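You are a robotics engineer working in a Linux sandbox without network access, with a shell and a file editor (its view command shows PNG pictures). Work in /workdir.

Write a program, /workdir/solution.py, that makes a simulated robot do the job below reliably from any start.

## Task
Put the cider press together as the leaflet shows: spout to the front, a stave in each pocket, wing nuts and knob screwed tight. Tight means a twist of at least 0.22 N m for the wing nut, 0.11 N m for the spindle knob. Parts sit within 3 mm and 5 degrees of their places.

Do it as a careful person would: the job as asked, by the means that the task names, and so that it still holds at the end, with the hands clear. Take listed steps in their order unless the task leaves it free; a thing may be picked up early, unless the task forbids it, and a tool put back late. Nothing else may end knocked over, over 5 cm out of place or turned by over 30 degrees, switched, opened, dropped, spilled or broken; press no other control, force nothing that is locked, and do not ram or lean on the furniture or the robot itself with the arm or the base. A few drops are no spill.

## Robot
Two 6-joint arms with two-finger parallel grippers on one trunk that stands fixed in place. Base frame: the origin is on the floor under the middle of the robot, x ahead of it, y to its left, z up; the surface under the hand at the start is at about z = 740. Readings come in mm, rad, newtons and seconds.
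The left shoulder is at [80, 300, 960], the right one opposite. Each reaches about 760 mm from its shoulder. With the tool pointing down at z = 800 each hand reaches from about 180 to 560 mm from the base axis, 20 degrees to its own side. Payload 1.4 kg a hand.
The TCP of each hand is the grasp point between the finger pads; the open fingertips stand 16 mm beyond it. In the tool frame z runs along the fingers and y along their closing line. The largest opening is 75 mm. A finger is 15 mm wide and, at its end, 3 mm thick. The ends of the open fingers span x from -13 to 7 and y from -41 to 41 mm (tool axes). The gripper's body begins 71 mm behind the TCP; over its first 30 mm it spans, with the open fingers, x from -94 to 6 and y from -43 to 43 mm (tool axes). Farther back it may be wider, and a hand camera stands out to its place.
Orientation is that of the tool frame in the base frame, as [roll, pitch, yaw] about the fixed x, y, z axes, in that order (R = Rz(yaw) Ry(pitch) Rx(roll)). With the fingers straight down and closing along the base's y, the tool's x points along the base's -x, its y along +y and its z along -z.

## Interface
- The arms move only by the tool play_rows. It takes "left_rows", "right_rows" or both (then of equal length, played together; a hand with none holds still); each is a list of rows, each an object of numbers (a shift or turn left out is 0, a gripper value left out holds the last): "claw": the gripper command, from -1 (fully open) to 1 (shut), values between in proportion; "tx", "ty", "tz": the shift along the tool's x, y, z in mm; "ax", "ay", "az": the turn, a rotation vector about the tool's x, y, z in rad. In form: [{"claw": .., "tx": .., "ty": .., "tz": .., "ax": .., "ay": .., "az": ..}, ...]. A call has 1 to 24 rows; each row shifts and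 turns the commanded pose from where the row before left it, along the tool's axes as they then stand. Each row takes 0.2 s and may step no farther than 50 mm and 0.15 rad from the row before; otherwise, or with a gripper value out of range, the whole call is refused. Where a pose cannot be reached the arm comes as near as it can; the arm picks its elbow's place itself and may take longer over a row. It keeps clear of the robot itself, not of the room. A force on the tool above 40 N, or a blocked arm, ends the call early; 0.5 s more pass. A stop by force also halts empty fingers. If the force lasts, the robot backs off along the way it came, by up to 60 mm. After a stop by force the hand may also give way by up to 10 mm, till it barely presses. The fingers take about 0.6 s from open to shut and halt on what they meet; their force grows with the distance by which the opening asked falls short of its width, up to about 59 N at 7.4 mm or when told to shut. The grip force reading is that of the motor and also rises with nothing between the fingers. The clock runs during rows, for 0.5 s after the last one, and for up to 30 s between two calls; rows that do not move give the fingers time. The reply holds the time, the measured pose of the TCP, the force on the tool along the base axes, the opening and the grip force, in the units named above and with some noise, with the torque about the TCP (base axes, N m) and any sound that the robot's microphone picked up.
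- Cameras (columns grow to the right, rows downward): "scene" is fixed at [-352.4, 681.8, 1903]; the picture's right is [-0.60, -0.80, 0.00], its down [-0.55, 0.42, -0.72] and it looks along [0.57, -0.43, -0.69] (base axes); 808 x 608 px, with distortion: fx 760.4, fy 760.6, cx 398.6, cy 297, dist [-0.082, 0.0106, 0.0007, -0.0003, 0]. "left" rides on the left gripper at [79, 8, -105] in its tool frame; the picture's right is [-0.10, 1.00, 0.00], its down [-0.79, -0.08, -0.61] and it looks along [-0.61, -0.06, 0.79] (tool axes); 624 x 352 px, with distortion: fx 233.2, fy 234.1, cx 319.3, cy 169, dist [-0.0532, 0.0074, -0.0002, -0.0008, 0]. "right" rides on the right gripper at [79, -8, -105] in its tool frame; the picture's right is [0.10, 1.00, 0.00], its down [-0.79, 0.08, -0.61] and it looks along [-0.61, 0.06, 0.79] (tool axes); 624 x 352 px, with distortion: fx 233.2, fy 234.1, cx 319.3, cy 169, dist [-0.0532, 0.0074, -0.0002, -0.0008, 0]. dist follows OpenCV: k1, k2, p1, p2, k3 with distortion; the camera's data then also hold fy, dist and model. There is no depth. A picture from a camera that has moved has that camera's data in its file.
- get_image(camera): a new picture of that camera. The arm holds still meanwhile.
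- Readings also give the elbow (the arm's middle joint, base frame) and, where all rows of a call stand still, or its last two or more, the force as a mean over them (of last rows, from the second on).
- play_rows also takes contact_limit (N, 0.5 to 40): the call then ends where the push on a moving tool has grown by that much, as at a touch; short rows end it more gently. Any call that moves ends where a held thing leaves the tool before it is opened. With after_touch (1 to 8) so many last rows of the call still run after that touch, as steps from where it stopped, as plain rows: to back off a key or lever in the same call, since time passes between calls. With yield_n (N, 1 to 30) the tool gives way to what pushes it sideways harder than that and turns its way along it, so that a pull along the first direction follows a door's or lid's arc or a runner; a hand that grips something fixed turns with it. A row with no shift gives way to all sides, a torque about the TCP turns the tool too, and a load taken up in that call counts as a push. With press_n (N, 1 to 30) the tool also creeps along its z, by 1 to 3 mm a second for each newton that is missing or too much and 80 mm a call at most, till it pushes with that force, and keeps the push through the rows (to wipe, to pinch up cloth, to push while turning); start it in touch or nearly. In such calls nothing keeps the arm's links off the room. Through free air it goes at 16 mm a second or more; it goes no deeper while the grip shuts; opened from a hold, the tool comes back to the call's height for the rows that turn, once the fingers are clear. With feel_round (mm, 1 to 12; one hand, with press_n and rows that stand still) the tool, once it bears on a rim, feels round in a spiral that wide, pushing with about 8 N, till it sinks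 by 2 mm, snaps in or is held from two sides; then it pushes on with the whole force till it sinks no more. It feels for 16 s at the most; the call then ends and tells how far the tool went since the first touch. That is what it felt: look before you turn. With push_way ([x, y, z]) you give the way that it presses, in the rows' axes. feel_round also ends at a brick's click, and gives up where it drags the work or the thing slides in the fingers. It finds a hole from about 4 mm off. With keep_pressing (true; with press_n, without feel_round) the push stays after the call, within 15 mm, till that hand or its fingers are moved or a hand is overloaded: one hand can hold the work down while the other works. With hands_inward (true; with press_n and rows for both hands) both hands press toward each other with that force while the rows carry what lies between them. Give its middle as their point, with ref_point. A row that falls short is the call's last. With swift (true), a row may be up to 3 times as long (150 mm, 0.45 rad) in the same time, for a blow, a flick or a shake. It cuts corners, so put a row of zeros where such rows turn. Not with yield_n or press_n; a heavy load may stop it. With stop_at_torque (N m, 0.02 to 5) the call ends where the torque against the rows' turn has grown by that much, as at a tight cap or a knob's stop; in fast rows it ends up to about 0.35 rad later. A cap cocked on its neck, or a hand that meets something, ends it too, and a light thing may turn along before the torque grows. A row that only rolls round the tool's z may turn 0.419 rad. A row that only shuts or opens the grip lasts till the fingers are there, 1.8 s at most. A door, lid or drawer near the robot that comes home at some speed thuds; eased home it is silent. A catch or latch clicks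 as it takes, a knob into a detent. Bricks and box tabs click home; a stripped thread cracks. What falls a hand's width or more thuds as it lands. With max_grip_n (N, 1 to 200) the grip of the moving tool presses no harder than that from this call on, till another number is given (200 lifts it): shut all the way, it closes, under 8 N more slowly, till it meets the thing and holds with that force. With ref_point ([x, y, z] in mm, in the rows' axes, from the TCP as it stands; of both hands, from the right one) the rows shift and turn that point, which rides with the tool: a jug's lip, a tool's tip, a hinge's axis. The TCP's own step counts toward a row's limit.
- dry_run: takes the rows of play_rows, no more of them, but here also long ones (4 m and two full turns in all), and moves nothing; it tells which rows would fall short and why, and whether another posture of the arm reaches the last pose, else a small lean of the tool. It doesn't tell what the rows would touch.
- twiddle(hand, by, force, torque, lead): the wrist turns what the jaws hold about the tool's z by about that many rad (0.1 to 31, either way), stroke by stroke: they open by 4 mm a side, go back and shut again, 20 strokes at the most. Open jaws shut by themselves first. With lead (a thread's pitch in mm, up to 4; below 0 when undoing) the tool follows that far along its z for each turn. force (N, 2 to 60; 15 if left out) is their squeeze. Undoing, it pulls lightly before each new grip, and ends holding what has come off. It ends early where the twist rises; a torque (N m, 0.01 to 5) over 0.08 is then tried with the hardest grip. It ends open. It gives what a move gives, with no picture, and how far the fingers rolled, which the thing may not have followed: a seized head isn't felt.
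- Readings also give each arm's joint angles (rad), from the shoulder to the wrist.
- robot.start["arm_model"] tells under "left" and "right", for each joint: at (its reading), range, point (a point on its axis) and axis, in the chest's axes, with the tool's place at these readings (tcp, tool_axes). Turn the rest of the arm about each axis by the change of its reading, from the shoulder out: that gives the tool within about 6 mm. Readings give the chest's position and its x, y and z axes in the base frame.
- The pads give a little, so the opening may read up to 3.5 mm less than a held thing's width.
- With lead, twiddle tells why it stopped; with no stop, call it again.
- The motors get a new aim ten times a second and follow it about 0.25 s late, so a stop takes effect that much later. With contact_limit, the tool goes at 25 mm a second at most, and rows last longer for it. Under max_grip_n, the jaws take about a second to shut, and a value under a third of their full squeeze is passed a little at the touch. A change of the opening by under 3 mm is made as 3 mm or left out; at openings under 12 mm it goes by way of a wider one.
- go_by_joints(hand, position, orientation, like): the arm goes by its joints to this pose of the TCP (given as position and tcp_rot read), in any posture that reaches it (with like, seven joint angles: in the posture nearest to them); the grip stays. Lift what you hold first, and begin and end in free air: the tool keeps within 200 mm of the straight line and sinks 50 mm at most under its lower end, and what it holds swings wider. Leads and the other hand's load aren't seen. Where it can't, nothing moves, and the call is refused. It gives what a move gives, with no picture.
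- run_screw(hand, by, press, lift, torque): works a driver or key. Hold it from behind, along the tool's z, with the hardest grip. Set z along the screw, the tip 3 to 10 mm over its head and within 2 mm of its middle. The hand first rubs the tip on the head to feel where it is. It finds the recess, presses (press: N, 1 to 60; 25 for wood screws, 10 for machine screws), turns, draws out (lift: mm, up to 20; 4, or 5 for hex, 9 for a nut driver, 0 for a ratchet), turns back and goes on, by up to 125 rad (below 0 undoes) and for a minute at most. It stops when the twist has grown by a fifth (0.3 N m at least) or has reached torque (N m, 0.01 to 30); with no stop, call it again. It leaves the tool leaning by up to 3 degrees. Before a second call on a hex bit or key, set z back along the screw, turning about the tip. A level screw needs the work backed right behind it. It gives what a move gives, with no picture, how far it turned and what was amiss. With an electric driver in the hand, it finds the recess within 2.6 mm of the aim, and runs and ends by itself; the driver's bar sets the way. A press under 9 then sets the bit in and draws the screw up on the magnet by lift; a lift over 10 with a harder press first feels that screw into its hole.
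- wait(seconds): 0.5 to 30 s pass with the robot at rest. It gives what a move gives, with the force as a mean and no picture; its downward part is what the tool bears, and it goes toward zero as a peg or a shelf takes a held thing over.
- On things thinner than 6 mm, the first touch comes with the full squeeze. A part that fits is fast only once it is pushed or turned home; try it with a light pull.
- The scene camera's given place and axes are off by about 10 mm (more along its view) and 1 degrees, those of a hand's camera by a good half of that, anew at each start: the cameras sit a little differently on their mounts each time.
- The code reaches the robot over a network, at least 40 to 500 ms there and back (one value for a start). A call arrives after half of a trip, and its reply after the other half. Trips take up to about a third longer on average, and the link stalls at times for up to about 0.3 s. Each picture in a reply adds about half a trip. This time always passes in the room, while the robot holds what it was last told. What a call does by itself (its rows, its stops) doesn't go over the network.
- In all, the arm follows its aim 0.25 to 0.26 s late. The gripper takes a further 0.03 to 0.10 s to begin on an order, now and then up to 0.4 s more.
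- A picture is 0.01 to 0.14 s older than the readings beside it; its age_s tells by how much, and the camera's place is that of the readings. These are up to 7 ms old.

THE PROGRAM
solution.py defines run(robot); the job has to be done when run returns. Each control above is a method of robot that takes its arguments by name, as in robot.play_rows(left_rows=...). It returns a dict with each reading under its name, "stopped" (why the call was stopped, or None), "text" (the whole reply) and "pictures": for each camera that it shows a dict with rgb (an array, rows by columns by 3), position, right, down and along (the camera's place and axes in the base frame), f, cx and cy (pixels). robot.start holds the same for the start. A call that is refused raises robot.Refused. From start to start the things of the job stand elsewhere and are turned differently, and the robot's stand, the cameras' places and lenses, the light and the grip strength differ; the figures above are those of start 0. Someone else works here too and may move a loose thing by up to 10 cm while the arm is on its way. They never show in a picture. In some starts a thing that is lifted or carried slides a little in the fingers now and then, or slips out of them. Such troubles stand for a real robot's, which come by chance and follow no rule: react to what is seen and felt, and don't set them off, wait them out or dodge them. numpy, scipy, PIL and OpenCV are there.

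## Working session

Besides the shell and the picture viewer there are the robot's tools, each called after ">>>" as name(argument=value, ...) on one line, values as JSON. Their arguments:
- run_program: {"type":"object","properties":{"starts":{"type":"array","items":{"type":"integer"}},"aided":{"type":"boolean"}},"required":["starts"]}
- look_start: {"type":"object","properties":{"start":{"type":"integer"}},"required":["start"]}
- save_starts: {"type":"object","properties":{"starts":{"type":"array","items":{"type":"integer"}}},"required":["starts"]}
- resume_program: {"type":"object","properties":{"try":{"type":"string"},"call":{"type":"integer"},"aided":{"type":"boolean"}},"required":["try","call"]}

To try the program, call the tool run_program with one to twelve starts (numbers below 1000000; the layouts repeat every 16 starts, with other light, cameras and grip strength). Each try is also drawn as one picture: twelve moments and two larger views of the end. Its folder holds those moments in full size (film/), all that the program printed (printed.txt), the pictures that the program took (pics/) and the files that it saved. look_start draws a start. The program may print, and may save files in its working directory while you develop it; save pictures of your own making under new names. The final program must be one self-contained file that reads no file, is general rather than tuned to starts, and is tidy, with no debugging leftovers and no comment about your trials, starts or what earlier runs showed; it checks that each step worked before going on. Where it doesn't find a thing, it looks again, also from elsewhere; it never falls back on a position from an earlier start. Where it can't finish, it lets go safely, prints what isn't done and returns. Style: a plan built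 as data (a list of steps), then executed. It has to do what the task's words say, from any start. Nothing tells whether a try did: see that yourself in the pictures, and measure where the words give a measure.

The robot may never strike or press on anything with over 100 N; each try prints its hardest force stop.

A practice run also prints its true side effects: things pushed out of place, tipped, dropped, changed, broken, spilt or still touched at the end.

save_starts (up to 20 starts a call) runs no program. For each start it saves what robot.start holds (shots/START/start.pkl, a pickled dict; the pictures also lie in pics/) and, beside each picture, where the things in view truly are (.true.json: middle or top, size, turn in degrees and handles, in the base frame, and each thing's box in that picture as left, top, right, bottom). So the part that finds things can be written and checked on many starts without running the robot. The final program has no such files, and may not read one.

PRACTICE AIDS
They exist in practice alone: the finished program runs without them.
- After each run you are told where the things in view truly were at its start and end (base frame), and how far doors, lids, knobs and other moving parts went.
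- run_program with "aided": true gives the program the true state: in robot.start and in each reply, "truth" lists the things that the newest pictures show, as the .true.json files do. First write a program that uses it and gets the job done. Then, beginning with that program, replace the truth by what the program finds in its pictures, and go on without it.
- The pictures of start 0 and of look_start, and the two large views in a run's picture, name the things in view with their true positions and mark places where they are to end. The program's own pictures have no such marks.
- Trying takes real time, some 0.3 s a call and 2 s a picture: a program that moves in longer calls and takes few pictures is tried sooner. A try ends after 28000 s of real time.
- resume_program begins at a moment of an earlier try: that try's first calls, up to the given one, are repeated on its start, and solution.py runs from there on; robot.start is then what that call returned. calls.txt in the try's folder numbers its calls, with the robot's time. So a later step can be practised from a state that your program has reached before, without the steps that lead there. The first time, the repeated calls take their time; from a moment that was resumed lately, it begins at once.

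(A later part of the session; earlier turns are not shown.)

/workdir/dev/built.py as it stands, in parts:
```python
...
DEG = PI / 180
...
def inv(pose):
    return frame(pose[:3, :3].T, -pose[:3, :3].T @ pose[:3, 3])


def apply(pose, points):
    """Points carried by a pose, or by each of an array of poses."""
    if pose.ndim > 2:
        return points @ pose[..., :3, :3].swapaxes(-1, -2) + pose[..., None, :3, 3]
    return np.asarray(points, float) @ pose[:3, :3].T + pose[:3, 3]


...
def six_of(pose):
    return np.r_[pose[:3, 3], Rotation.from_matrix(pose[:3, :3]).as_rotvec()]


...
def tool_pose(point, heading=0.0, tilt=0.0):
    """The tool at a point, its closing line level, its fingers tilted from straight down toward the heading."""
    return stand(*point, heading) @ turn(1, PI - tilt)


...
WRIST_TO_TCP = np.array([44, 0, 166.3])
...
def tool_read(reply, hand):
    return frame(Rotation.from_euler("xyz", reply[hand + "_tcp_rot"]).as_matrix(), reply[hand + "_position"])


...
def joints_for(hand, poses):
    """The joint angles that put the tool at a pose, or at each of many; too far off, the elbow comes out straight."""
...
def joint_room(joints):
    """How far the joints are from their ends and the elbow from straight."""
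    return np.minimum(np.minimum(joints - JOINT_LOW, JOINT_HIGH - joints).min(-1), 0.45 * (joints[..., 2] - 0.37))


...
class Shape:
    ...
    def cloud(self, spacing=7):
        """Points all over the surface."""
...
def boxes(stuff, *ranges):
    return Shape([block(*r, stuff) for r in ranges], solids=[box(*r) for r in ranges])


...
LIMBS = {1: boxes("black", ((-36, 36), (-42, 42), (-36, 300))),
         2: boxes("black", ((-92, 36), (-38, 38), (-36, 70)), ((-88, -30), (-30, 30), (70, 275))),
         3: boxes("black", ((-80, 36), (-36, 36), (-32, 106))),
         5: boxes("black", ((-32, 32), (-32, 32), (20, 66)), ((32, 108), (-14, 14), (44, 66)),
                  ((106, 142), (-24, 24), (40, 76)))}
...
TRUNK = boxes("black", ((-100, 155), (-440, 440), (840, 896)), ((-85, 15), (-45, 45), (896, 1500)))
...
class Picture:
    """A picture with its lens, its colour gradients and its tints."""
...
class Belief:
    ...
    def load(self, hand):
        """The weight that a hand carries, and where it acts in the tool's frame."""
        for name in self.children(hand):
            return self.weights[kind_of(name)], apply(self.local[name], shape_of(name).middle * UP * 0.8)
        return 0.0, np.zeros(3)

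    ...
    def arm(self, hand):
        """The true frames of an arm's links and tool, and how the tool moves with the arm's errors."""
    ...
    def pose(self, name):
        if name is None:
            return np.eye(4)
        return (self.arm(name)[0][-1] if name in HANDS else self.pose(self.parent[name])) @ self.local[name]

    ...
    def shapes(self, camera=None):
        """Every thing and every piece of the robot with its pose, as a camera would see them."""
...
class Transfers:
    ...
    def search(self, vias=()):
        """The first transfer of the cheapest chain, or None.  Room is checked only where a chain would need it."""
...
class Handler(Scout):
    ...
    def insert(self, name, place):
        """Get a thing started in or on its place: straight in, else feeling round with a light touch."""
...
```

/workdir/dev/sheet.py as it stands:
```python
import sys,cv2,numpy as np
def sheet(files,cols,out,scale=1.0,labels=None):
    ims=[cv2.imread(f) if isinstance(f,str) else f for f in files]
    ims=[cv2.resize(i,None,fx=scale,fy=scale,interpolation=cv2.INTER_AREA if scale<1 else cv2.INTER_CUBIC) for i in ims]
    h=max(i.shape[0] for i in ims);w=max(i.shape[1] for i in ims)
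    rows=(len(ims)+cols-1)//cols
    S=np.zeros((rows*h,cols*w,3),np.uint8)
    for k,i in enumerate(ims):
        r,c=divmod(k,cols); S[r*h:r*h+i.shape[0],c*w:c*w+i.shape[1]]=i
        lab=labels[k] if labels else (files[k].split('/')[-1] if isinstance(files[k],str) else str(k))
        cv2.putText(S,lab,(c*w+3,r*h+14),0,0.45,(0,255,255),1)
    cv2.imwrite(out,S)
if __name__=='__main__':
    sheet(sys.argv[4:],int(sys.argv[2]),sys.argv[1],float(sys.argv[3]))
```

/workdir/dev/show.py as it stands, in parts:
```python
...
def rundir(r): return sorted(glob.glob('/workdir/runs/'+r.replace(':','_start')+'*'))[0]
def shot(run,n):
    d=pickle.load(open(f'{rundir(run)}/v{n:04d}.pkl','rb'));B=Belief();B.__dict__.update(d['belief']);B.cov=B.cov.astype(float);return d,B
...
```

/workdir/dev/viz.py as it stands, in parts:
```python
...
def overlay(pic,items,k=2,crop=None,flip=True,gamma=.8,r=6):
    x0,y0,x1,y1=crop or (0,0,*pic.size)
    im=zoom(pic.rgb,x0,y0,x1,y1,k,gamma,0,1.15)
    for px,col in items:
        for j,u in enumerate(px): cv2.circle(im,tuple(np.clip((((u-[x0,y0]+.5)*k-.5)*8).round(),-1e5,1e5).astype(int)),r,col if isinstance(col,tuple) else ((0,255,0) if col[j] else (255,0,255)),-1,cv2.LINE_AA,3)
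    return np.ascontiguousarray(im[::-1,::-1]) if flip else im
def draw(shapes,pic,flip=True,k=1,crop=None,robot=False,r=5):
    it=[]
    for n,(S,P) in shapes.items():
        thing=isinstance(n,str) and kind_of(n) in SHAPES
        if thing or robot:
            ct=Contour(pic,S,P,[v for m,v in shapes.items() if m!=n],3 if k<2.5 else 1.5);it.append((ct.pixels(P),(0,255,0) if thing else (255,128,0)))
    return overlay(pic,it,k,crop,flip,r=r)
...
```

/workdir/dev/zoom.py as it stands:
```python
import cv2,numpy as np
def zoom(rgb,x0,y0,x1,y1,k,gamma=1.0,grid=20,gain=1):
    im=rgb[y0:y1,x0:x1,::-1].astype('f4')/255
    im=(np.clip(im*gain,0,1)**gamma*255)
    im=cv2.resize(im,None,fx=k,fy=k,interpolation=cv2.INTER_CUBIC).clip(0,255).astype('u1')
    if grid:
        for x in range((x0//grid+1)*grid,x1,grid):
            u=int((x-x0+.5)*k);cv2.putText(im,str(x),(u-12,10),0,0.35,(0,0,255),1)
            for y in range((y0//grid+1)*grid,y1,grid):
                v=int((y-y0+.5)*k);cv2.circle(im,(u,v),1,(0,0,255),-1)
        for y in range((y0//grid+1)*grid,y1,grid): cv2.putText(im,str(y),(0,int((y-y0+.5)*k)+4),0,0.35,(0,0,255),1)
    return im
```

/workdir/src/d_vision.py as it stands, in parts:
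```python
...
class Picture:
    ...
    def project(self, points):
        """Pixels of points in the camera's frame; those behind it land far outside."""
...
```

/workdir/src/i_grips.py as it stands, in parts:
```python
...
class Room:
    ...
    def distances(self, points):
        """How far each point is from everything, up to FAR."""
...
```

```bash
cd /workdir; cat src/c_hand.py; grep -n "def joints_for" -A32 src/a_geom.py; grep -n "def joint_room" -A8 src/a_geom.py
```

```text
# ---------------------------------------------------------------- the gripper

# Lines that a hand's camera sees on its own open gripper (the right one; the left one is its mirror image).
GRIPPER_LINES = (
    ((5.9, -40.6, 12.8), (6.5, -44.8, -13.3), (5.5, -61.2, -50.0), (3.8, -62.5, -67.6)),
    ((3.9, -37.8, 15.5), (-7.9, -37.3, 12.9), (-44.6, -39.35, -28.5)),
    ((5.8, 40.6, 12.9), (6.2, 44.8, -12.6), (6.3, 62.4, -54.7), (6.15, 62.45, -62.7), (-33.8, 61.9, -63.0)),
    ((3.4, 37.85, 15.8), (-7.6, 37.3, 13.3), (-56.2, 40.4, -40.8)),
    ((6.65, -27.1, -64.7), (6.6, -6.5, -64.65)), ((3.05, -2.15, -65.0), (5.65, -2.75, -74.3)),
    ((1.2, -63.0, -69.6), (-37.2, -63.1, -69.5)), ((6.15, 62.45, -62.7), (4.0, 44.4, -61.7)),
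    ((-1.1, -0.9, -71.0), (-1.0, 17.5, -71.05)), ((6.4, -23.2, -81.15), (6.35, 22.2, -81.1)),
    ((6.35, -23.2, -77.75), (7.2, 22.4, -78.25)))
FULL_OPENING = 75.0
FINGERTIP = 16.0


def gripper_wire(hand):
    wires = [np.array(wire) * (1, -SIDE[hand], 1) for wire in GRIPPER_LINES]
    return Shape([], [pair for wire in wires for pair in zip(wire, wire[1:])])


def camera_mount(hand):
    """Where a hand's camera is meant to sit in the tool's frame."""
    along = unit(np.array([-0.609, -0.0605 * SIDE[hand], 0.791]))
    right = unit(np.cross(along, (0, 0, 1.0)))
    return frame(np.c_[right, np.cross(along, right), along], (79, 7.8 * SIDE[hand], -105))


def slab(sections, stuff):
    """A solid through level rectangles, each given as z, (x from, to), (y from, to)."""
    points = np.array([(xs[i], ys[j], z) for z, xs, ys in sections for i, j in ((0, 0), (1, 0), (1, 1), (0, 1))], float)
    last = 4 * len(sections) - 4
    faces = [[3, 2, 1, 0], [last, last + 1, last + 2, last + 3]]
    for k, i in itertools.product(range(0, last, 4), range(4)):
        a, b = k + i, k + (i + 1) % 4
        faces += [[a, b, b + 4], [a, b + 4, a + 4]]
    return points, faces, stuff


# A finger from root to tip: z, how far back it reaches in x, and its thickness.  Its front is at x = 6.3.
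FINGER = ((-70, -93, 25.5), (-53, -93, 25), (-44, -62, 21), (-13, -31, 7.5), (13, -8, 3), (16, -4, 2.5))


@functools.lru_cache(None)
def gripper_shape(opening, grow=0.0):
    """The fingers, the body and the camera, grown all round by a margin."""
    pieces = [block((-94, 7 + grow), (-44 - grow, 44 + grow), (-101, -62 + grow), "black")]
    for sign in (-1, 1):
        pieces.append(slab([(z + grow * (z > 0), (back - grow, 6.3 + grow),
                             sorted((sign * (opening / 2 - grow), sign * (opening / 2 + thick + grow))))
                            for z, back, thick in FINGER], "black"))
    solids = [box((-94, 7), (-44, 44), (-101, -62))]
    solids += [box((back, 6.3), (-opening / 2 - thick, opening / 2 + thick), (z, below[0]))
               for (z, back, thick), below in zip(FINGER, FINGER[1:])]
    return Shape(pieces, solids=solids)


def boxes(stuff, *ranges):
    return Shape([block(*r, stuff) for r in ranges], solids=[box(*r) for r in ranges])


GRIPPER_BODY = boxes("black", ((-94, 7), (-44, 44), (-101, -62)))
# The upper arm, the forearm, the wrist and the hand's stem with its camera, by the link that carries each.
LIMBS = {1: boxes("black", ((-36, 36), (-42, 42), (-36, 300))),
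         2: boxes("black", ((-92, 36), (-38, 38), (-36, 70)), ((-88, -30), (-30, 30), (70, 275))),
         3: boxes("black", ((-80, 36), (-36, 36), (-32, 106))),
         5: boxes("black", ((-32, 32), (-32, 32), (20, 66)), ((32, 108), (-14, 14), (44, 66)),
                  ((106, 142), (-24, 24), (40, 76)))}
# The robot's own slab and mast.
TRUNK = boxes("black", ((-100, 155), (-440, 440), (840, 896)), ((-85, 15), (-45, 45), (896, 1500)))


@functools.lru_cache(None)
def finger_points(opening):
    """Points on the outlines and faces of both fingers, dense toward the tips."""
    zs, backs, thicks = np.transpose(FINGER)
    points = []
    for z in (16, 14.5, 13, 10, 7, 3, -2, -7, -13, -20, -28, -36, -44, -53, -62, -70):
        back, thick = np.interp(z, zs, backs), np.interp(z, zs, thicks)
        front = np.interp(z, (13, 16), (6.3, 4))
        for x in np.linspace(back, front, math.ceil((front - back) / (4 if z > 0 else 10)) + 1):
            points += [(x, sign * (opening / 2 + y), z) for sign in (-1, 1) for y in (0, thick)]
    return np.array(points)
165:def joints_for(hand, poses):
166-    """The joint angles that put the tool at a pose, or at each of many; too far off, the elbow comes out straight."""
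167-    x, y, z = np.moveaxis(poses[..., :3, 3] - poses[..., :3, :3] @ WRIST_TO_TCP - shoulder(hand), -1, 0)
168-    swing = np.arctan2(y, x)
169-    rot = turn(2, -swing) @ poses
170-    pitch = (np.arctan2(rot[..., 0, 2], rot[..., 2, 2]) + 0.5) % (2 * PI) - 0.5
171-    out, up = np.hypot(x, y) - 20 - 74.05 * np.sin(pitch), z - 74.05 * np.cos(pitch)
172-    bend = np.arccos(np.clip((out * out + up * up - 264 ** 2 - FOREARM ** 2) / (2 * 264 * FOREARM), -1, 1))
173-    lift = np.arctan2(out, up) - np.arctan2(FOREARM * np.sin(bend), 264 + FOREARM * np.cos(bend))
174-    elbow = bend + FOREARM_BEND
175-    return np.stack([swing, lift, elbow, pitch - lift - elbow, np.arcsin(np.clip(-rot[..., 1, 2], -1, 1)),
176-                     np.arctan2(rot[..., 1, 0], rot[..., 1, 1])], -1)
177-
178-
179-def joint_room(joints):
180-    """How far the joints are from their ends and the elbow from straight."""
181-    return np.minimum(np.minimum(joints - JOINT_LOW, JOINT_HIGH - joints).min(-1), 0.45 * (joints[..., 2] - 0.37))
182-
183-
184-def lengthwise(joints):
185-    """The part of a shift (3 by 3) that an arm cannot take up because it is nearly straight."""
186-    bend = joints[2] - FOREARM_BEND
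187-    along = (turn(2, joints[0]) @ turn(1, joints[1] + bend / 2))[:3, 2]
188-    return np.outer(along, along) / (1 + (bend / 0.17) ** 2)
189-
190-
191-def joint_twists(frames):
192-    """The twist, in the base frame, that each joint gives the tool (6 by 6)."""
193-    axes = np.array([f[:3, axis] for f, axis in zip(frames, JOINT_AXES)])
194-    return np.c_[np.cross([f[:3, 3] for f in frames[:6]], axes), axes].T
195-
196-
197-def joint_torques(frames, point, force):
179:def joint_room(joints):
180-    """How far the joints are from their ends and the elbow from straight."""
181-    return np.minimum(np.minimum(joints - JOINT_LOW, JOINT_HIGH - joints).min(-1), 0.45 * (joints[..., 2] - 0.37))
182-
183-
184-def lengthwise(joints):
185-    """The part of a shift (3 by 3) that an arm cannot take up because it is nearly straight."""
186-    bend = joints[2] - FOREARM_BEND
187-    along = (turn(2, joints[0]) @ turn(1, joints[1] + bend / 2))[:3, 2]
```

```bash
cd /workdir; ls runs/038_start27 | grep -v pkl; sed -n 478,484p runs/038_start27/calls.txt | cut -c1-300; grep -n "WRIST_TO_TCP =" src/*.py; ls runs/038_start27/film; cat > /tmp/q.py <<'E'
import sys;sys.path.insert(0,'/workdir/dev')
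from show import *
np.set_printoptions(precision=1,suppress=True,linewidth=190)
for n in (475,483,491):
    d,B=shot('038:27',n);T=B.pose('left');print(n,T[:3,3],T[:3,2],B.joints['left']/DEG,B.table.tolist())
    c=apply(T,LIMBS[5].cloud(13)-WRIST_TO_TCP);print('  cam min x',c[c[:,0].argmin()],'min z',c[c[:,2].argmin()], 'trunk',TRUNK.distances(c).min())
    F=B.arm('left')[0]
    for l in (2,3):
        c=apply(F[l],LIMBS[l].cloud(13));print('  link',l,'trunk',TRUNK.distances(c).min(),c[TRUNK.distances(c).argmin()])
E
python /tmp/q.py; python dev/show.py 038:27 475 483 486 498
```

```text
calls.txt
film
film.png
log.txt
pics
printed.txt
solution.py
478 1041.8 s play_rows
479 1042.1 s get_image
480 1047.9 s play_rows
481 1048.2 s get_image
482 1050.2 s play_rows
483 1050.5 s get_image
484 1052.5 s play_rows
src/a_geom.py:144:WRIST_TO_TCP = np.array([44, 0, 166.3])
00_0s.png
01_46s.png
02_88s.png
03_138s.png
04_207s.png
05_290s.png
06_418s.png
07_579s.png
08_795s.png
09_947s.png
10_1109s.png
11_1239s.png
475 [309.9 -22.6 811.6] [ 0.5  0.1 -0.9] [-56.9  32.3 102.8  35.1 -26.3 -62.9] [[240.0, 980.0], [-720.0, 690.0]]
  cam min x [161.4 -19.8 875.6] min z [185.2 -64.7 843.6] trunk 6.448836656286659
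  link 2 trunk 128.47999312375757 [ 121.8  116.4 1260.8]
  link 3 trunk 81.50611458342583 [224.2 -26.2 939. ]
483 [310.9 -20.4 794.4] [ 0.5 -0.1 -0.9] [-55.1  31.1 110.1  21.6 -19.7 -45.3] [[240.0, 980.0], [-720.0, 690.0]]
  cam min x [163.7 -23.6 861.2] min z [186.7  21.3 828.7] trunk 8.74516479819519
  link 2 trunk 125.1400499874833 [233.   -0.8 993.8]
  link 3 trunk 79.2793600299902 [230.8 -15.8 919.1]
491 [312.2 -31.8 799.6] [ 0.5  0.2 -0.9] [-58.7  38.1  96.   42.9 -31.2 -80.9] [[240.0, 980.0], [-720.0, 690.0]]
  cam min x [165.  -66.5 856.7] min z [182.3 -59.6 825.9] trunk 9.971026072824202
  link 2 trunk 122.87247457099438 [ 122.7  104.1 1236.4]
  link 3 trunk 72.04792220356786 [219.3 -40.6 928.6]
```

View /workdir/view/a.png

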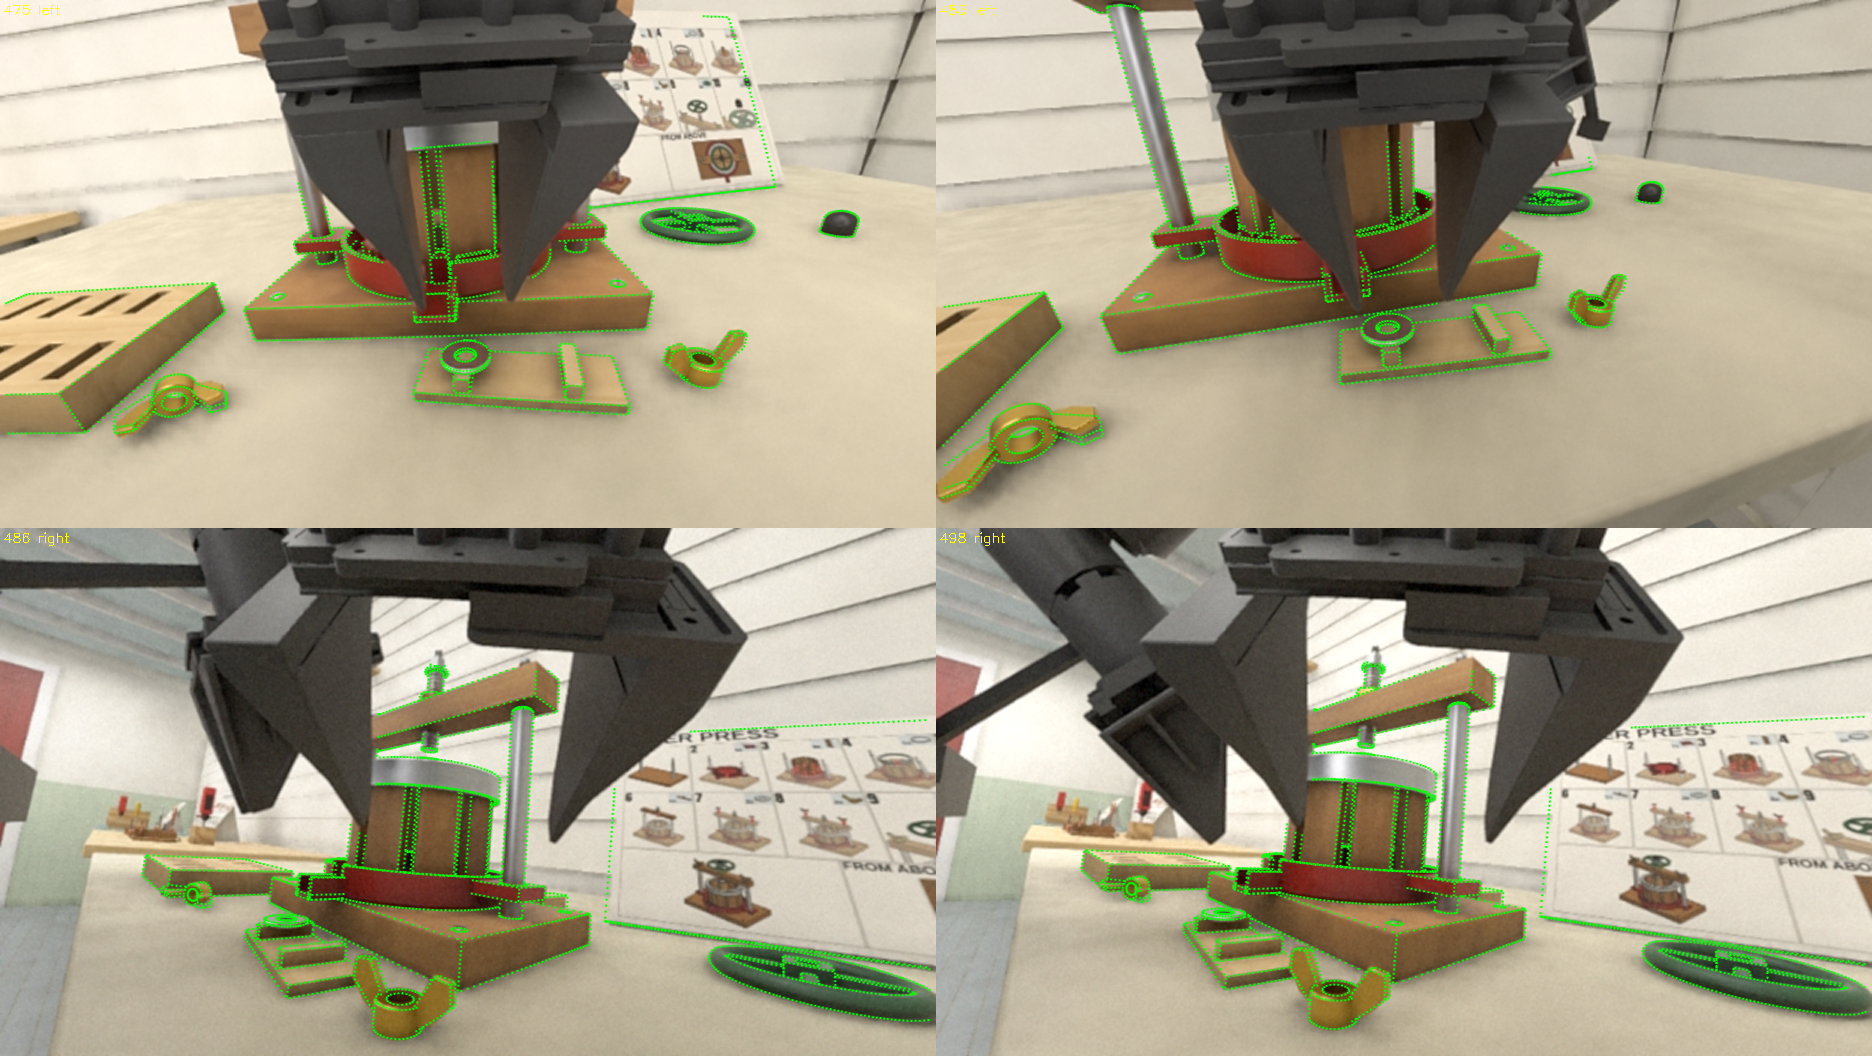

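```bash
cd /workdir; cat dev/viz.py | head -40; cat > /tmp/q.py <<'E'
import sys;sys.path.insert(0,'/workdir/dev')
from show import *
ims=[]
for r in ('038:27','038:23','038:20','038:24'):
    fs=sorted(glob.glob(rundir(r)+'/v00[01]*.pkl'))
    n=[int(f[-8:-4]) for f in fs if pickle.load(open(f,'rb'))['cam']=='scene'][-1]
    d,B=shot(r,n);sh=B.shapes('scene camera');sh={k:v for k,v in sh.items() if k in('base',)}
    c=B.pose('scene camera');print(r,c[:3,3].round(),B.table.tolist())
    sh['trunk']=(TRUNK,inv(c));ims.append(draw(sh,Picture(d['pic']),False,1,None,r=4))
sheet(ims,2,'/workdir/view/a.png',1,['']*4)
E
python /tmp/q.py
```

```text
import sys;sys.path.insert(0,'/workdir/dev')
from zoom import zoom
from sheet import sheet
def overlay(pic,items,k=2,crop=None,flip=True,gamma=.8,r=6):
    x0,y0,x1,y1=crop or (0,0,*pic.size)
    im=zoom(pic.rgb,x0,y0,x1,y1,k,gamma,0,1.15)
    for px,col in items:
        for j,u in enumerate(px): cv2.circle(im,tuple(np.clip((((u-[x0,y0]+.5)*k-.5)*8).round(),-1e5,1e5).astype(int)),r,col if isinstance(col,tuple) else ((0,255,0) if col[j] else (255,0,255)),-1,cv2.LINE_AA,3)
    return np.ascontiguousarray(im[::-1,::-1]) if flip else im
def draw(shapes,pic,flip=True,k=1,crop=None,robot=False,r=5):
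    it=[]
    for n,(S,P) in shapes.items():
        thing=isinstance(n,str) and kind_of(n) in SHAPES
        if thing or robot:
            ct=Contour(pic,S,P,[v for m,v in shapes.items() if m!=n],3 if k<2.5 else 1.5);it.append((ct.pixels(P),(0,255,0) if thing else (255,128,0)))
    return overlay(pic,it,k,crop,flip,r=r)
def why(B,n,goals,rise=20,more=(),top=3):
    T=Transfers(B,n,goals,rise,more);T.places=T.places[:1]+T.goals;C=T.rough_costs(T.places);G=len(T.grips)
    print(n,'grips',G,'reach start',np.isfinite(C[0]).reshape(2,-1).sum(1),'goal',np.isfinite(C[1:]).any(0).reshape(2,-1).sum(1),'both',(np.isfinite(C[0])&np.isfinite(C[1:]).any(0)).reshape(2,-1).sum(1))
    for lab,rows in (('start',[0]),('goal',range(1,len(C)))):
        e=np.array([(r,c) for r in rows for c in np.flatnonzero(np.isfinite(C[r]))])
        if not len(e):continue
        e=e[np.random.default_rng(0).permutation(len(e))[:900]];cl=np.concatenate([T.clearances(*x.T) for x in np.array_split(e,10) if len(x)])
        tilts=sorted({round(math.degrees(math.acos(min(1,-(B.pose(T.places[r].parent)@T.places[r].pose@T.grips[c%G].pose)[2,2]))))*(1 if c<G else -1) for (r,c),x in zip(e,cl) if x>0})
        print(' ',lab,'ok',(cl>0).sum(),'of',len(cl),'tilts',tilts[:2],tilts[-2:])
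        for k in np.argsort(-cl)[:top if not tilts else 1]:
            r,c=e[k];g=T.grips[c%G];room=T.rooms[c//G];poses,shut,wide=T.stations(as_array([T.places[r]]),g.pose[None]);res=[]
            for nm,tools,o in (('shut',shut,g.width),('wide',wide,g.opening)):
                for j,tool in enumerate(tools):
                    pts,need=hand_points(o);pts=np.r_[pts,LIMBS[5].cloud(13)-WRIST_TO_TCP];need=np.r_[need,np.full(len(pts)-len(need),4)];W=apply(tool[0],pts);d=room.distances(W)-need;i=d.argmin();res.append((round(d[i],1),nm,j,pts[i].round().tolist(),(W[i]-B.pose('base')[:3,3]).round().tolist()))
            print('    %.1f'%cl[k],HANDS[c//G],'w',g.width,'toolz',shut[0][0][:3,2].round(2),'drop',T.places[r].drop,min(res))
038:27 [-505.  719. 1742.] [[240.0, 980.0], [-720.0, 690.0]]
038:23 [  12. -331. 1825.] [[240.0, 960.0], [-550.0, 840.0]]
038:20 [ 251. -202. 1981.] [[350.0, 1076.180000000004], [-710.0, 670.0]]
038:24 [ 169. -420. 1814.] [[270.0, 960.0], [-580.0, 780.0]]
```

View /workdir/view/a.png

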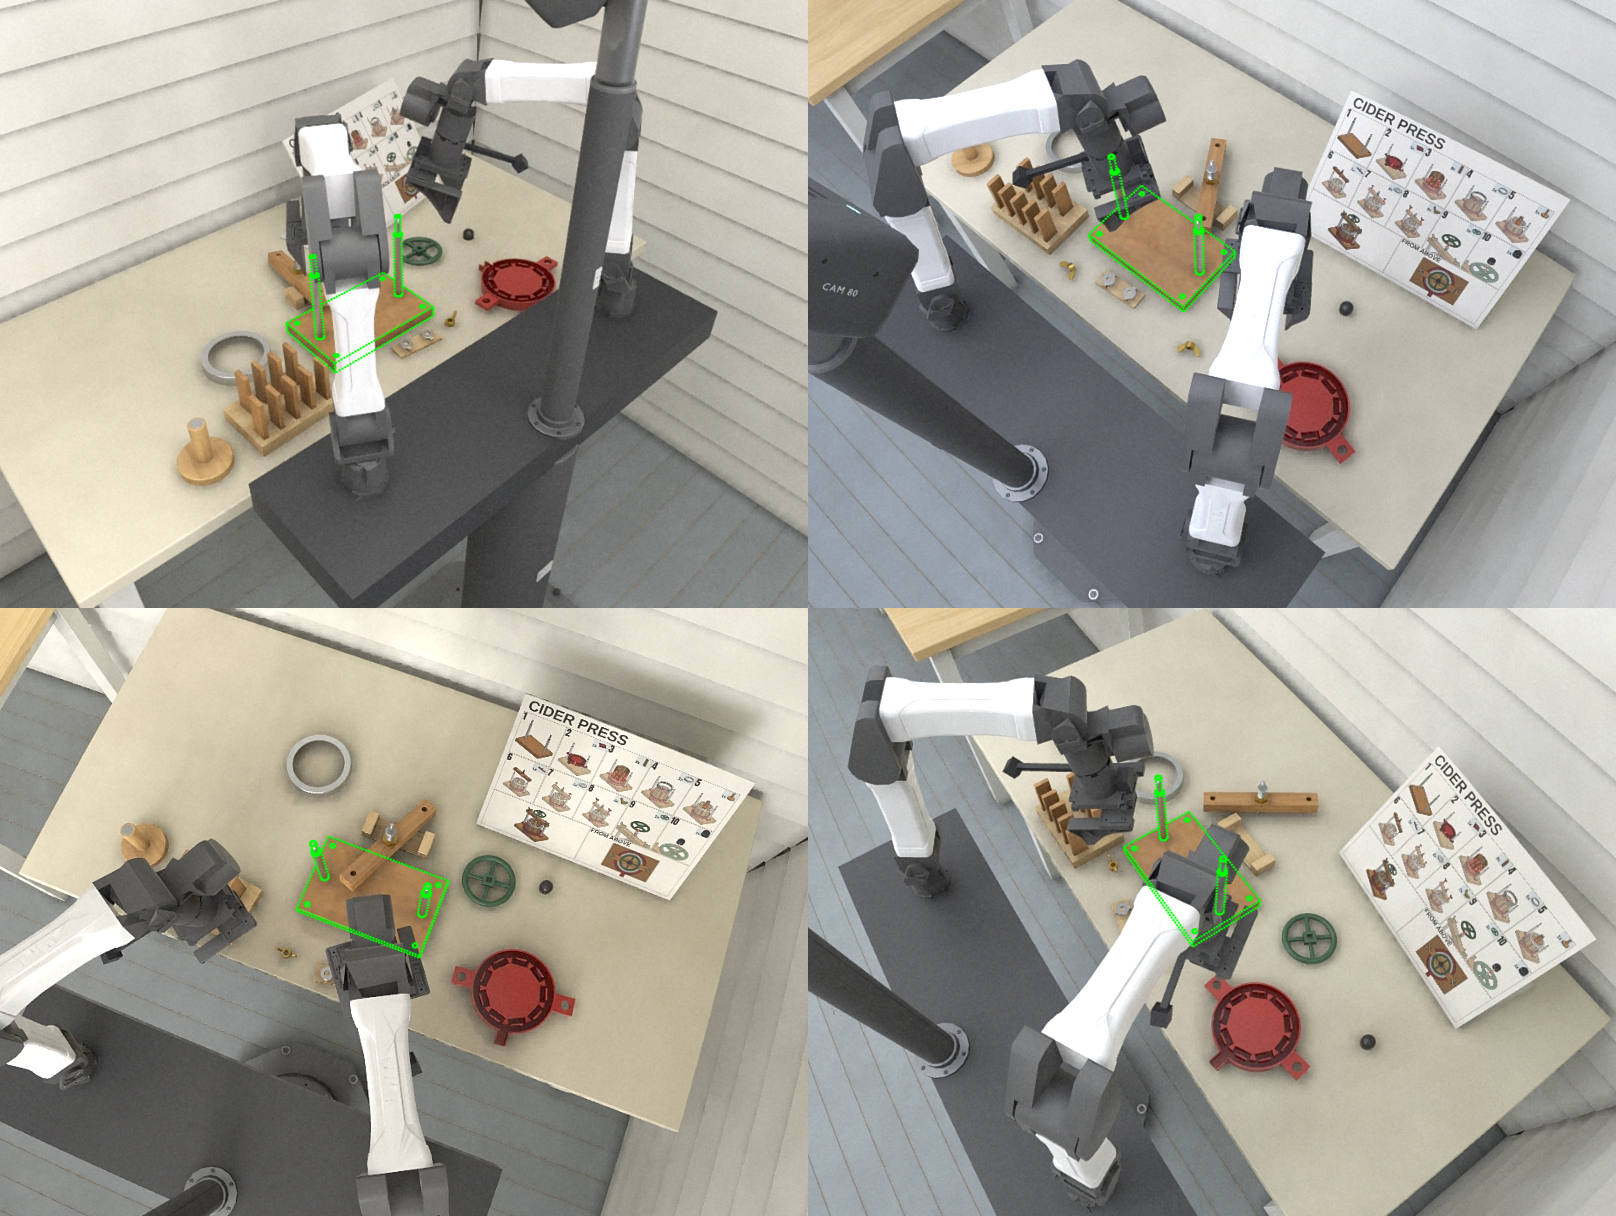

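```bash
cd /workdir; grep -n "class Picture" -A32 src/d_vision.py; cat > /tmp/q.py <<'E'
import sys;sys.path.insert(0,'/workdir/dev')
from show import *
from scipy.optimize import least_squares
C={}
for r in ('038:27','038:23','038:20','038:24'):
    fs=sorted(glob.glob(rundir(r)+'/v00[01]*.pkl'))
    n=[int(f[-8:-4]) for f in fs if pickle.load(open(f,'rb'))['cam']=='scene'][-1]
    d,B=shot(r,n);C[r[-2:]]=(inv(B.pose('scene camera')),Picture(d['pic']))
def tri(obs):
    f=lambda p:np.concatenate([C[k][1].project(apply(C[k][0],p))-np.array(u) for k,u in obs])
    r=least_squares(f,[100,0,850]);print(r.x.round(1),r.fun.round(1))
tri([('27',(252,482)),('24',(165,200))])
tri([('27',(328,600)),('24',(30,254))])
tri([('27',(662,267)),('23',(517,552)),('20',(502,560))])
for z in (800,820,840,860,880):print(z,C['27'][1].project(apply(C['27'][0],np.array([-100,480,z]))),C['27'][1].project(apply(C['27'][0],np.array([170,480,z]))))
E
python /tmp/q.py
```

```text
4:class Picture:
5-    """A picture with its lens, its colour gradients and its tints."""
6-
7-    def __init__(self, data):
8-        self.rgb = np.asarray(data["rgb"], np.float32)
9-        self.focal = np.array([data["f"], data.get("fy", data["f"])])
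10-        self.centre = np.array([data["cx"], data["cy"]])
11-        self.dist = np.array(data.get("dist", np.zeros(5)), float)
12-        self.size = np.array(self.rgb.shape[1::-1])
13-        smooth = cv2.GaussianBlur(self.rgb, (0, 0), 0.6)
14-        self.slopes = [cv2.Scharr(smooth, cv2.CV_32F, 1 - k, k) / 32 for k in (0, 1)]
15-        self.tints, self.table_tint, self.edge_maps = tints(smooth), None, {}
16-
17-    def edges(self, level):
18-        """How strong an edge of each of eight directions runs near each pixel; each level is twice as blurred."""
19-        if level not in self.edge_maps:
20-            if level:
21-                maps = [cv2.GaussianBlur(m, (0, 0), 0.6 * 2 ** level) for m in self.edges(level - 1)]
22-            else:
23-                (gx, gy), total = self.slopes, np.ones((1, 3))
24-                xx, xy, yy = (cv2.transform(product, total) for product in (gx * gx, gx * gy, gy * gy))
25-                size, slant = np.minimum(np.sqrt(xx + yy), 12), np.arctan2(2 * xy, xx - yy)
26-                maps = [size * (np.maximum(np.cos(slant - k * PI / 4), 0) ** 2 - 0.1) for k in range(8)]
27-            self.edge_maps[level] = np.array(maps)
28-        return self.edge_maps[level]
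29-
30-    def project(self, points):
31-        """Pixels of points in the camera's frame; those behind it land far outside."""
32-        flat = np.clip(points[..., :2] / np.maximum(points[..., 2:], 1e-3), -2.2, 2.2)
33-        x, y = flat[..., 0], flat[..., 1]
34-        k1, k2, p1, p2, k3 = self.dist
35-        r2 = x * x + y * y
36-        gain = 1 + r2 * (k1 + r2 * (k2 + r2 * k3))
[183.9 420.5 835.1] [-3.3 -1.8 -1.9  4.6]
[-65.5 452.6 856.5] [ 4.6  1.9  3.1 -6.7]
[ 143.9 -443.5  847.2] [-40.7  -6.   -1.8  16.7   2.   13.7]
800 [334.87291581 656.81836426] [222.89688571 522.12123202]
820 [333.87434748 649.24998434] [220.74966361 513.92687585]
840 [332.84851001 641.46091677] [218.55535626 505.5343668 ]
860 [331.79433163 633.44178937] [216.31255523 496.93698571]
880 [330.71068753 625.18271966] [214.01980405 488.12773612]
```

```bash
cd /workdir; cat > /tmp/q.py <<'E'
import sys;sys.path.insert(0,'/workdir/dev')
from show import *
from scipy.optimize import least_squares
C={}
for r in ('038:27','038:23','038:20','038:24','038:18','038:19','038:30','038:31'):
    fs=sorted(glob.glob(rundir(r)+'/v00[01]*.pkl'))
    n=[int(f[-8:-4]) for f in fs if pickle.load(open(f,'rb'))['cam']=='scene'][-1]
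    d,B=shot(r,n);C[r[-2:]]=(inv(B.pose('scene camera')),Picture(d['pic']))
obs=[('27',(252,482),1,1),('24',(165,200),1,1),('27',(328,600),0,1),('24',(30,254),0,1),('27',(716,311),0,-1),('23',(517,552),1,-1),('20',(502,560),1,-1)]
f=lambda p:np.concatenate([C[k][1].project(apply(C[k][0],np.array([p[i],s*p[2],p[3]])))-np.array(u) for k,u,i,s in obs])
r=least_squares(f,[-100,170,440,850]);print(r.x.round(1),r.fun.round(1))
x0,x1,y,z=r.x;ims=[]
for k in ('27','18','19','30','31','24'):
    T,pic=C[k];pts=np.array([(x,s*y,zz) for x in np.linspace(x0,x1,15) for s in (-1,1) for zz in (z,z-50)]+[(x,yy,zz) for x in (x0,x1) for yy in np.linspace(-y,y,40) for zz in (z,z-50)])
    ims.append(overlay(pic,[(pic.project(apply(T,pts)),(0,255,0))],.8,None,False,.6,r=8))
sheet(ims,3,'/workdir/view/a.png',1,['']*6)
E
python /tmp/q.py
```

```text
[-65.6 169.8 436.7 848.5] [ -8.7   4.1 -13.8  -1.6  14.9  -2.2   7.8   1.5  -5.2  -0.5   4.8  -0.6
   3.4  -2.9]
```

View /workdir/view/a.png

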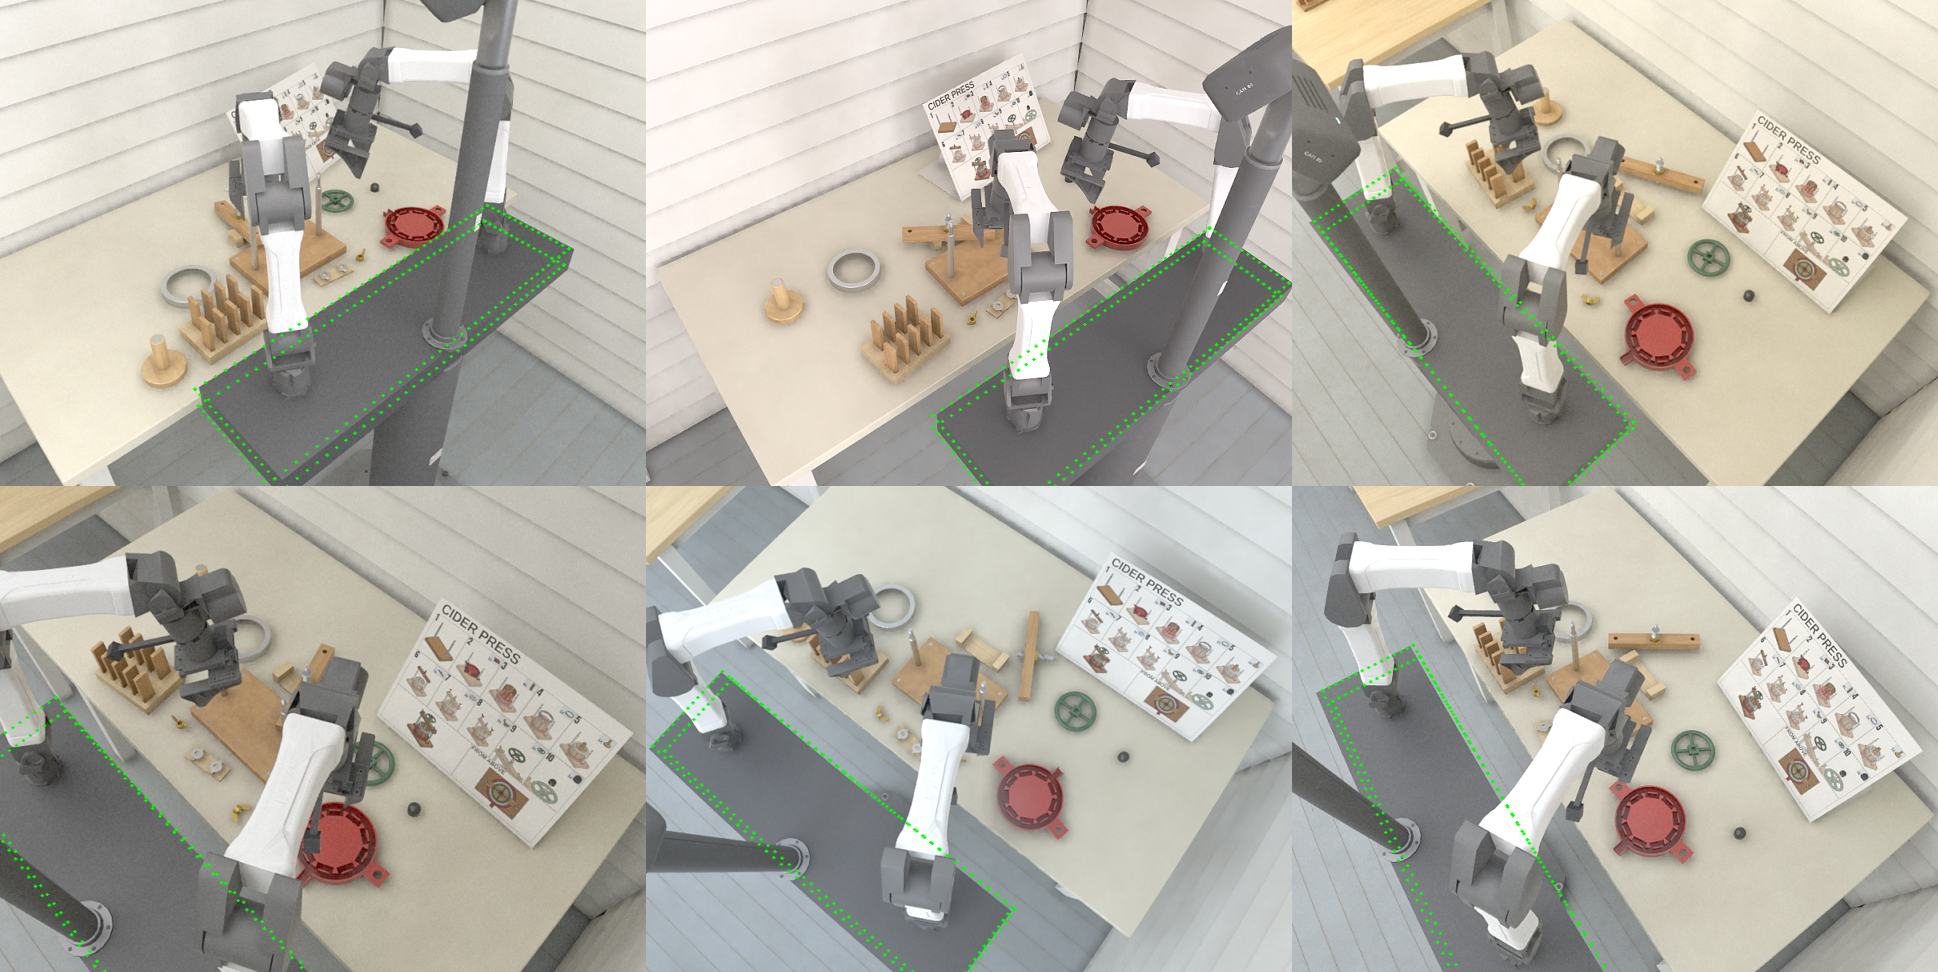

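```bash
cd /workdir; cat > /tmp/q.py <<'E'
import sys;sys.path.insert(0,'/workdir/dev')
from show import *
from scipy.ndimage import map_coordinates
for r in ('038:27','038:23','038:20','038:24','038:18','038:19','038:30','038:31'):
    fs=sorted(glob.glob(rundir(r)+'/v00[01]*.pkl'))
    n=[int(f[-8:-4]) for f in fs if pickle.load(open(f,'rb'))['cam']=='scene'][0]
    d,B=shot(r,[int(f[-8:-4]) for f in fs if pickle.load(open(f,'rb'))['cam']=='scene'][-1]);T=inv(B.pose('scene camera'));pic=Picture(shot(r,n)[0]['pic'])
    g=pic.rgb.mean(2);xs=np.arange(110,230,.5);out=[]
    for y0 in (-380,-200,-100,0,100,200,380):
        P=np.array([[(x,y,850) for x in xs] for y in np.arange(y0-30,y0+30,3)]);u=pic.project(apply(T,P))
        v=map_coordinates(g,[u[...,1],u[...,0]],order=1).mean(0);dv=np.gradient(v);out.append(xs[dv.argmax()])
    c=B.pose('scene camera')[:3,3];print(r,c.round(),'slope %.2f'%((170-c[0])/(c[2]-850)),out)
E
python /tmp/q.py
```

```text
038:27 [-505.  719. 1742.] slope 0.76 [np.float64(141.5), np.float64(206.0), np.float64(168.5), np.float64(168.5), np.float64(168.5), np.float64(126.0), np.float64(168.5)]
038:23 [  12. -331. 1825.] slope 0.16 [np.float64(208.5), np.float64(208.0), np.float64(207.5), np.float64(207.5), np.float64(207.5), np.float64(207.0), np.float64(163.0)]
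038:20 [ 251. -202. 1981.] slope -0.07 [np.float64(166.5), np.float64(203.5), np.float64(189.5), np.float64(163.0), np.float64(168.0), np.float64(168.0), np.float64(168.5)]
038:24 [ 169. -420. 1814.] slope 0.00 [np.float64(163.0), np.float64(212.0), np.float64(163.0), np.float64(162.5), np.float64(162.5), np.float64(162.5), np.float64(162.5)]
038:18 [-326.  752. 1918.] slope 0.46 [np.float64(167.0), np.float64(167.0), np.float64(224.5), np.float64(166.5), np.float64(229.5), np.float64(220.0), np.float64(151.0)]
038:19 [ -72. -643. 2062.] slope 0.20 [np.float64(203.5), np.float64(204.0), np.float64(205.5), np.float64(204.5), np.float64(204.5), np.float64(205.0), np.float64(205.0)]
038:30 [  78. -413. 1803.] slope 0.10 [np.float64(227.0), np.float64(218.0), np.float64(218.0), np.float64(218.5), np.float64(219.0), np.float64(219.0), np.float64(170.0)]
038:31 [ 176. -305. 1927.] slope -0.01 [np.float64(163.0), np.float64(196.0), np.float64(209.5), np.float64(165.0), np.float64(165.5), np.float64(166.5), np.float64(167.0)]
```

```bash
cd /workdir; cat > solution.py <<'E'
import sys;sys.path.insert(0,'/workdir/dev')
from built import *
import re
SL=boxes("black",((-100,165),(-440,440),(790,852)))
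def run(robot):
    h='left';T0=tool_read(robot.start,h);cloud=LIMBS[5].cloud(3)-WRIST_TO_TCP;first=True
    for y,z,head,tilt in [(50,760,0,30),(50,790,0,30),(50,810,0,30),(50,830,0,30),(50,850,0,30),(100,760,0,50),(100,800,0,50),(100,850,0,50),(100,880,0,50),(150,815,40,50),(300,760,0,40),(300,860,0,40),(300,930,0,40),(420,800,0,40)]:
        P=[tool_pose((x,y,z),head*DEG,tilt*DEG) for x in np.arange(365,245,-5)]
        rows=[dict(zip(("tx","ty","tz","ax","ay","az"),six_of(inv(a)@b).tolist())) for a,b in zip([T0,*P],P)]
        t=robot.dry_run(left_rows=rows)['text']
        m=re.search(r'rows? (\d+)',t);k=int(m.group(1))-1 if m else None
        if first or k is None:print(t[:500]);first=False
        if k is not None:
            c=apply(P[k],cloud);d=SL.distances(c);print(y,z,head,tilt,'row',k,'dist %.1f'%d.min(),c[d.argmin()].round(),'jr %.2f'%joint_room(joints_for(h,P[k])),t[:110].replace('\n',' '))
E
```

```text
(no output)
```

>>> run_program(starts=[0])

```text
start 0: the program ran to its end; ended at 5 s after 14 calls; force stops 0; side effects: none; picture: runs/039_start0/film.png
truly, at the start (base frame, mm): juice pan middle [364.0, -302.0, 752.0], turned 85.0 degrees; oak stave middle [307.0, 337.0, 796.0], turned -96.0 degrees; oak stave middle [303.0, 303.0, 796.0], turned -96.0 degrees; oak stave middle [300.0, 269.0, 796.0], turned -96.0 degrees; oak stave middle [296.0, 235.0, 796.0], turned -96.0 degrees; oak stave middle [293.0, 201.0, 796.0], turned -96.0 degrees; oak stave middle [371.0, 313.0, 796.0], turned -96.0 degrees; oak stave middle [367.0, 279.0, 796.0], turned -96.0 degrees; oak stave middle [364.0, 245.0, 796.0], turned -96.0 degrees; oak stave middle [360.0, 211.0, 796.0], turned -96.0 degrees; basket hoop middle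 [613.0, 237.0, 750.0], turned 102.0 degrees; pressing plate middle [519.0, 449.0, 790.0], turned 140.0 degrees; press yoke middle [679.0, 59.0, 792.0], turned -178.0 degrees; post washer middle [309.0, 16.0, 755.0], turned -79.0 degrees; post washer middle [319.0, -35.0, 755.0], turned -79.0 degrees; hand wheel middle [545.0, -217.0, 746.0], turned -88.0 degrees
truly, at the end (base frame, mm): juice pan middle [364.0, -302.0, 752.0], turned 85.0 degrees; oak stave middle [307.0, 337.0, 796.0], turned -96.0 degrees; oak stave middle [303.0, 303.0, 796.0], turned -96.0 degrees; oak stave middle [300.0, 269.0, 796.0], turned -96.0 degrees; oak stave middle [296.0, 235.0, 796.0], turned -96.0 degrees; oak stave middle [293.0, 201.0, 796.0], turned -96.0 degrees; oak stave middle [371.0, 313.0, 796.0], turned -96.0 degrees; oak stave middle [367.0, 279.0, 796.0], turned -96.0 degrees; oak stave middle [364.0, 245.0, 796.0], turned -96.0 degrees; oak stave middle [360.0, 211.0, 796.0], turned -96.0 degrees; basket hoop middle [613.0, 237.0, 750.0], turned 102.0 degrees; pressing plate middle [519.0, 449.0, 790.0], turned 140.0 degrees; press yoke middle [679.0, 59.0, 792.0], turned -178.0 degrees; post washer middle [309.0, 16.0, 755.0], turned -79.0 degrees; post washer middle [319.0, -35.0, 755.0], turned -79.0 degrees; hand wheel middle [545.0, -217.0, 746.0], turned -88.0 degrees
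left hand would fall short: row 12, 13, 14, 15, 16, 17, 18, 19, 20, 21, 22, 23, 24 (row 12: the arm would meet the robot's body; short by 3.0 mm and 0.0 rad; no clear posture reaches the last pose from here; it does with the tool turned by [0.0, 0.524, 0.0] rad about the base axes)
50 760 0 30 row 11 dist -3.0 [162.  26. 820.] jr 0.82 left hand would fall short: row 12, 13, 14, 15, 16, 17, 18, 19, 20, 21, 22, 23, 24 (row 12: the arm would meet
50 790 0 30 row 11 dist -2.0 [163.  26. 849.] jr 0.83 left hand would fall short: row 12, 13, 14, 15, 16, 17, 18, 19, 20, 21, 22, 23, 24 (row 12: the arm would meet
50 810 0 30 row 15 dist -7.3 [158.  30. 843.] jr 0.82 left hand would fall short: row 16, 17, 18, 19, 20, 21, 22, 23, 24 (row 16: the arm would meet the robot's bod
every row is in reach
every row is in reach
100 760 0 50 row 14 dist -2.3 [157.  76. 792.] jr 0.39 left hand would fall short: row 15, 16, 17, 18, 19, 20, 21, 22, 23, 24 (row 15: the arm would meet the robot's
100 800 0 50 row 9 dist -4.7 [160.  76. 806.] jr 0.45 left hand would fall short: row 10, 11, 12, 13, 14, 15, 16, 17, 18, 19, 20, 21, 22, 23, 24 (row 10: the arm wo
100 850 0 50 row 9 dist 0.6 [164.  80. 853.] jr 0.52 left hand would fall short: row 10, 11, 12, 13, 14, 15, 16, 17, 18, 19, 20, 21, 22, 23, 24 (row 10: the arm wo
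every row is in reach
150 815 40 50 row 14 dist -7.8 [157.  66. 821.] jr 0.40 left hand would fall short: row 15, 16, 17, 18, 19, 20, 21, 22, 23, 24 (row 15: the arm would meet the robot's
300 760 0 40 row 10 dist -4.9 [160. 280. 795.] jr 0.12 left hand would fall short: row 11, 12, 13, 14, 15, 16, 17, 18, 19, 20, 21, 22, 23, 24 (row 11: the arm would 
300 860 0 40 row 22 dist 14.2 [122. 276. 866.] jr 0.16 left hand would fall short: row 23, 24 (row 23: the arm would meet the robot's body; short by 6.0 mm and 0.0 r
300 930 0 40 row 17 dist 84.2 [147. 276. 936.] jr 0.46 left hand would fall short: row 18, 19, 20, 21, 22, 23, 24 (row 18: the arm would meet the robot's body; short
420 800 0 40 row 10 dist -6.3 [159. 396. 834.] jr 0.32 left hand would fall short: row 11, 12, 13, 14, 15, 16, 17, 18, 19, 20, 21, 22, 23, 24 (row 11: the arm would
```

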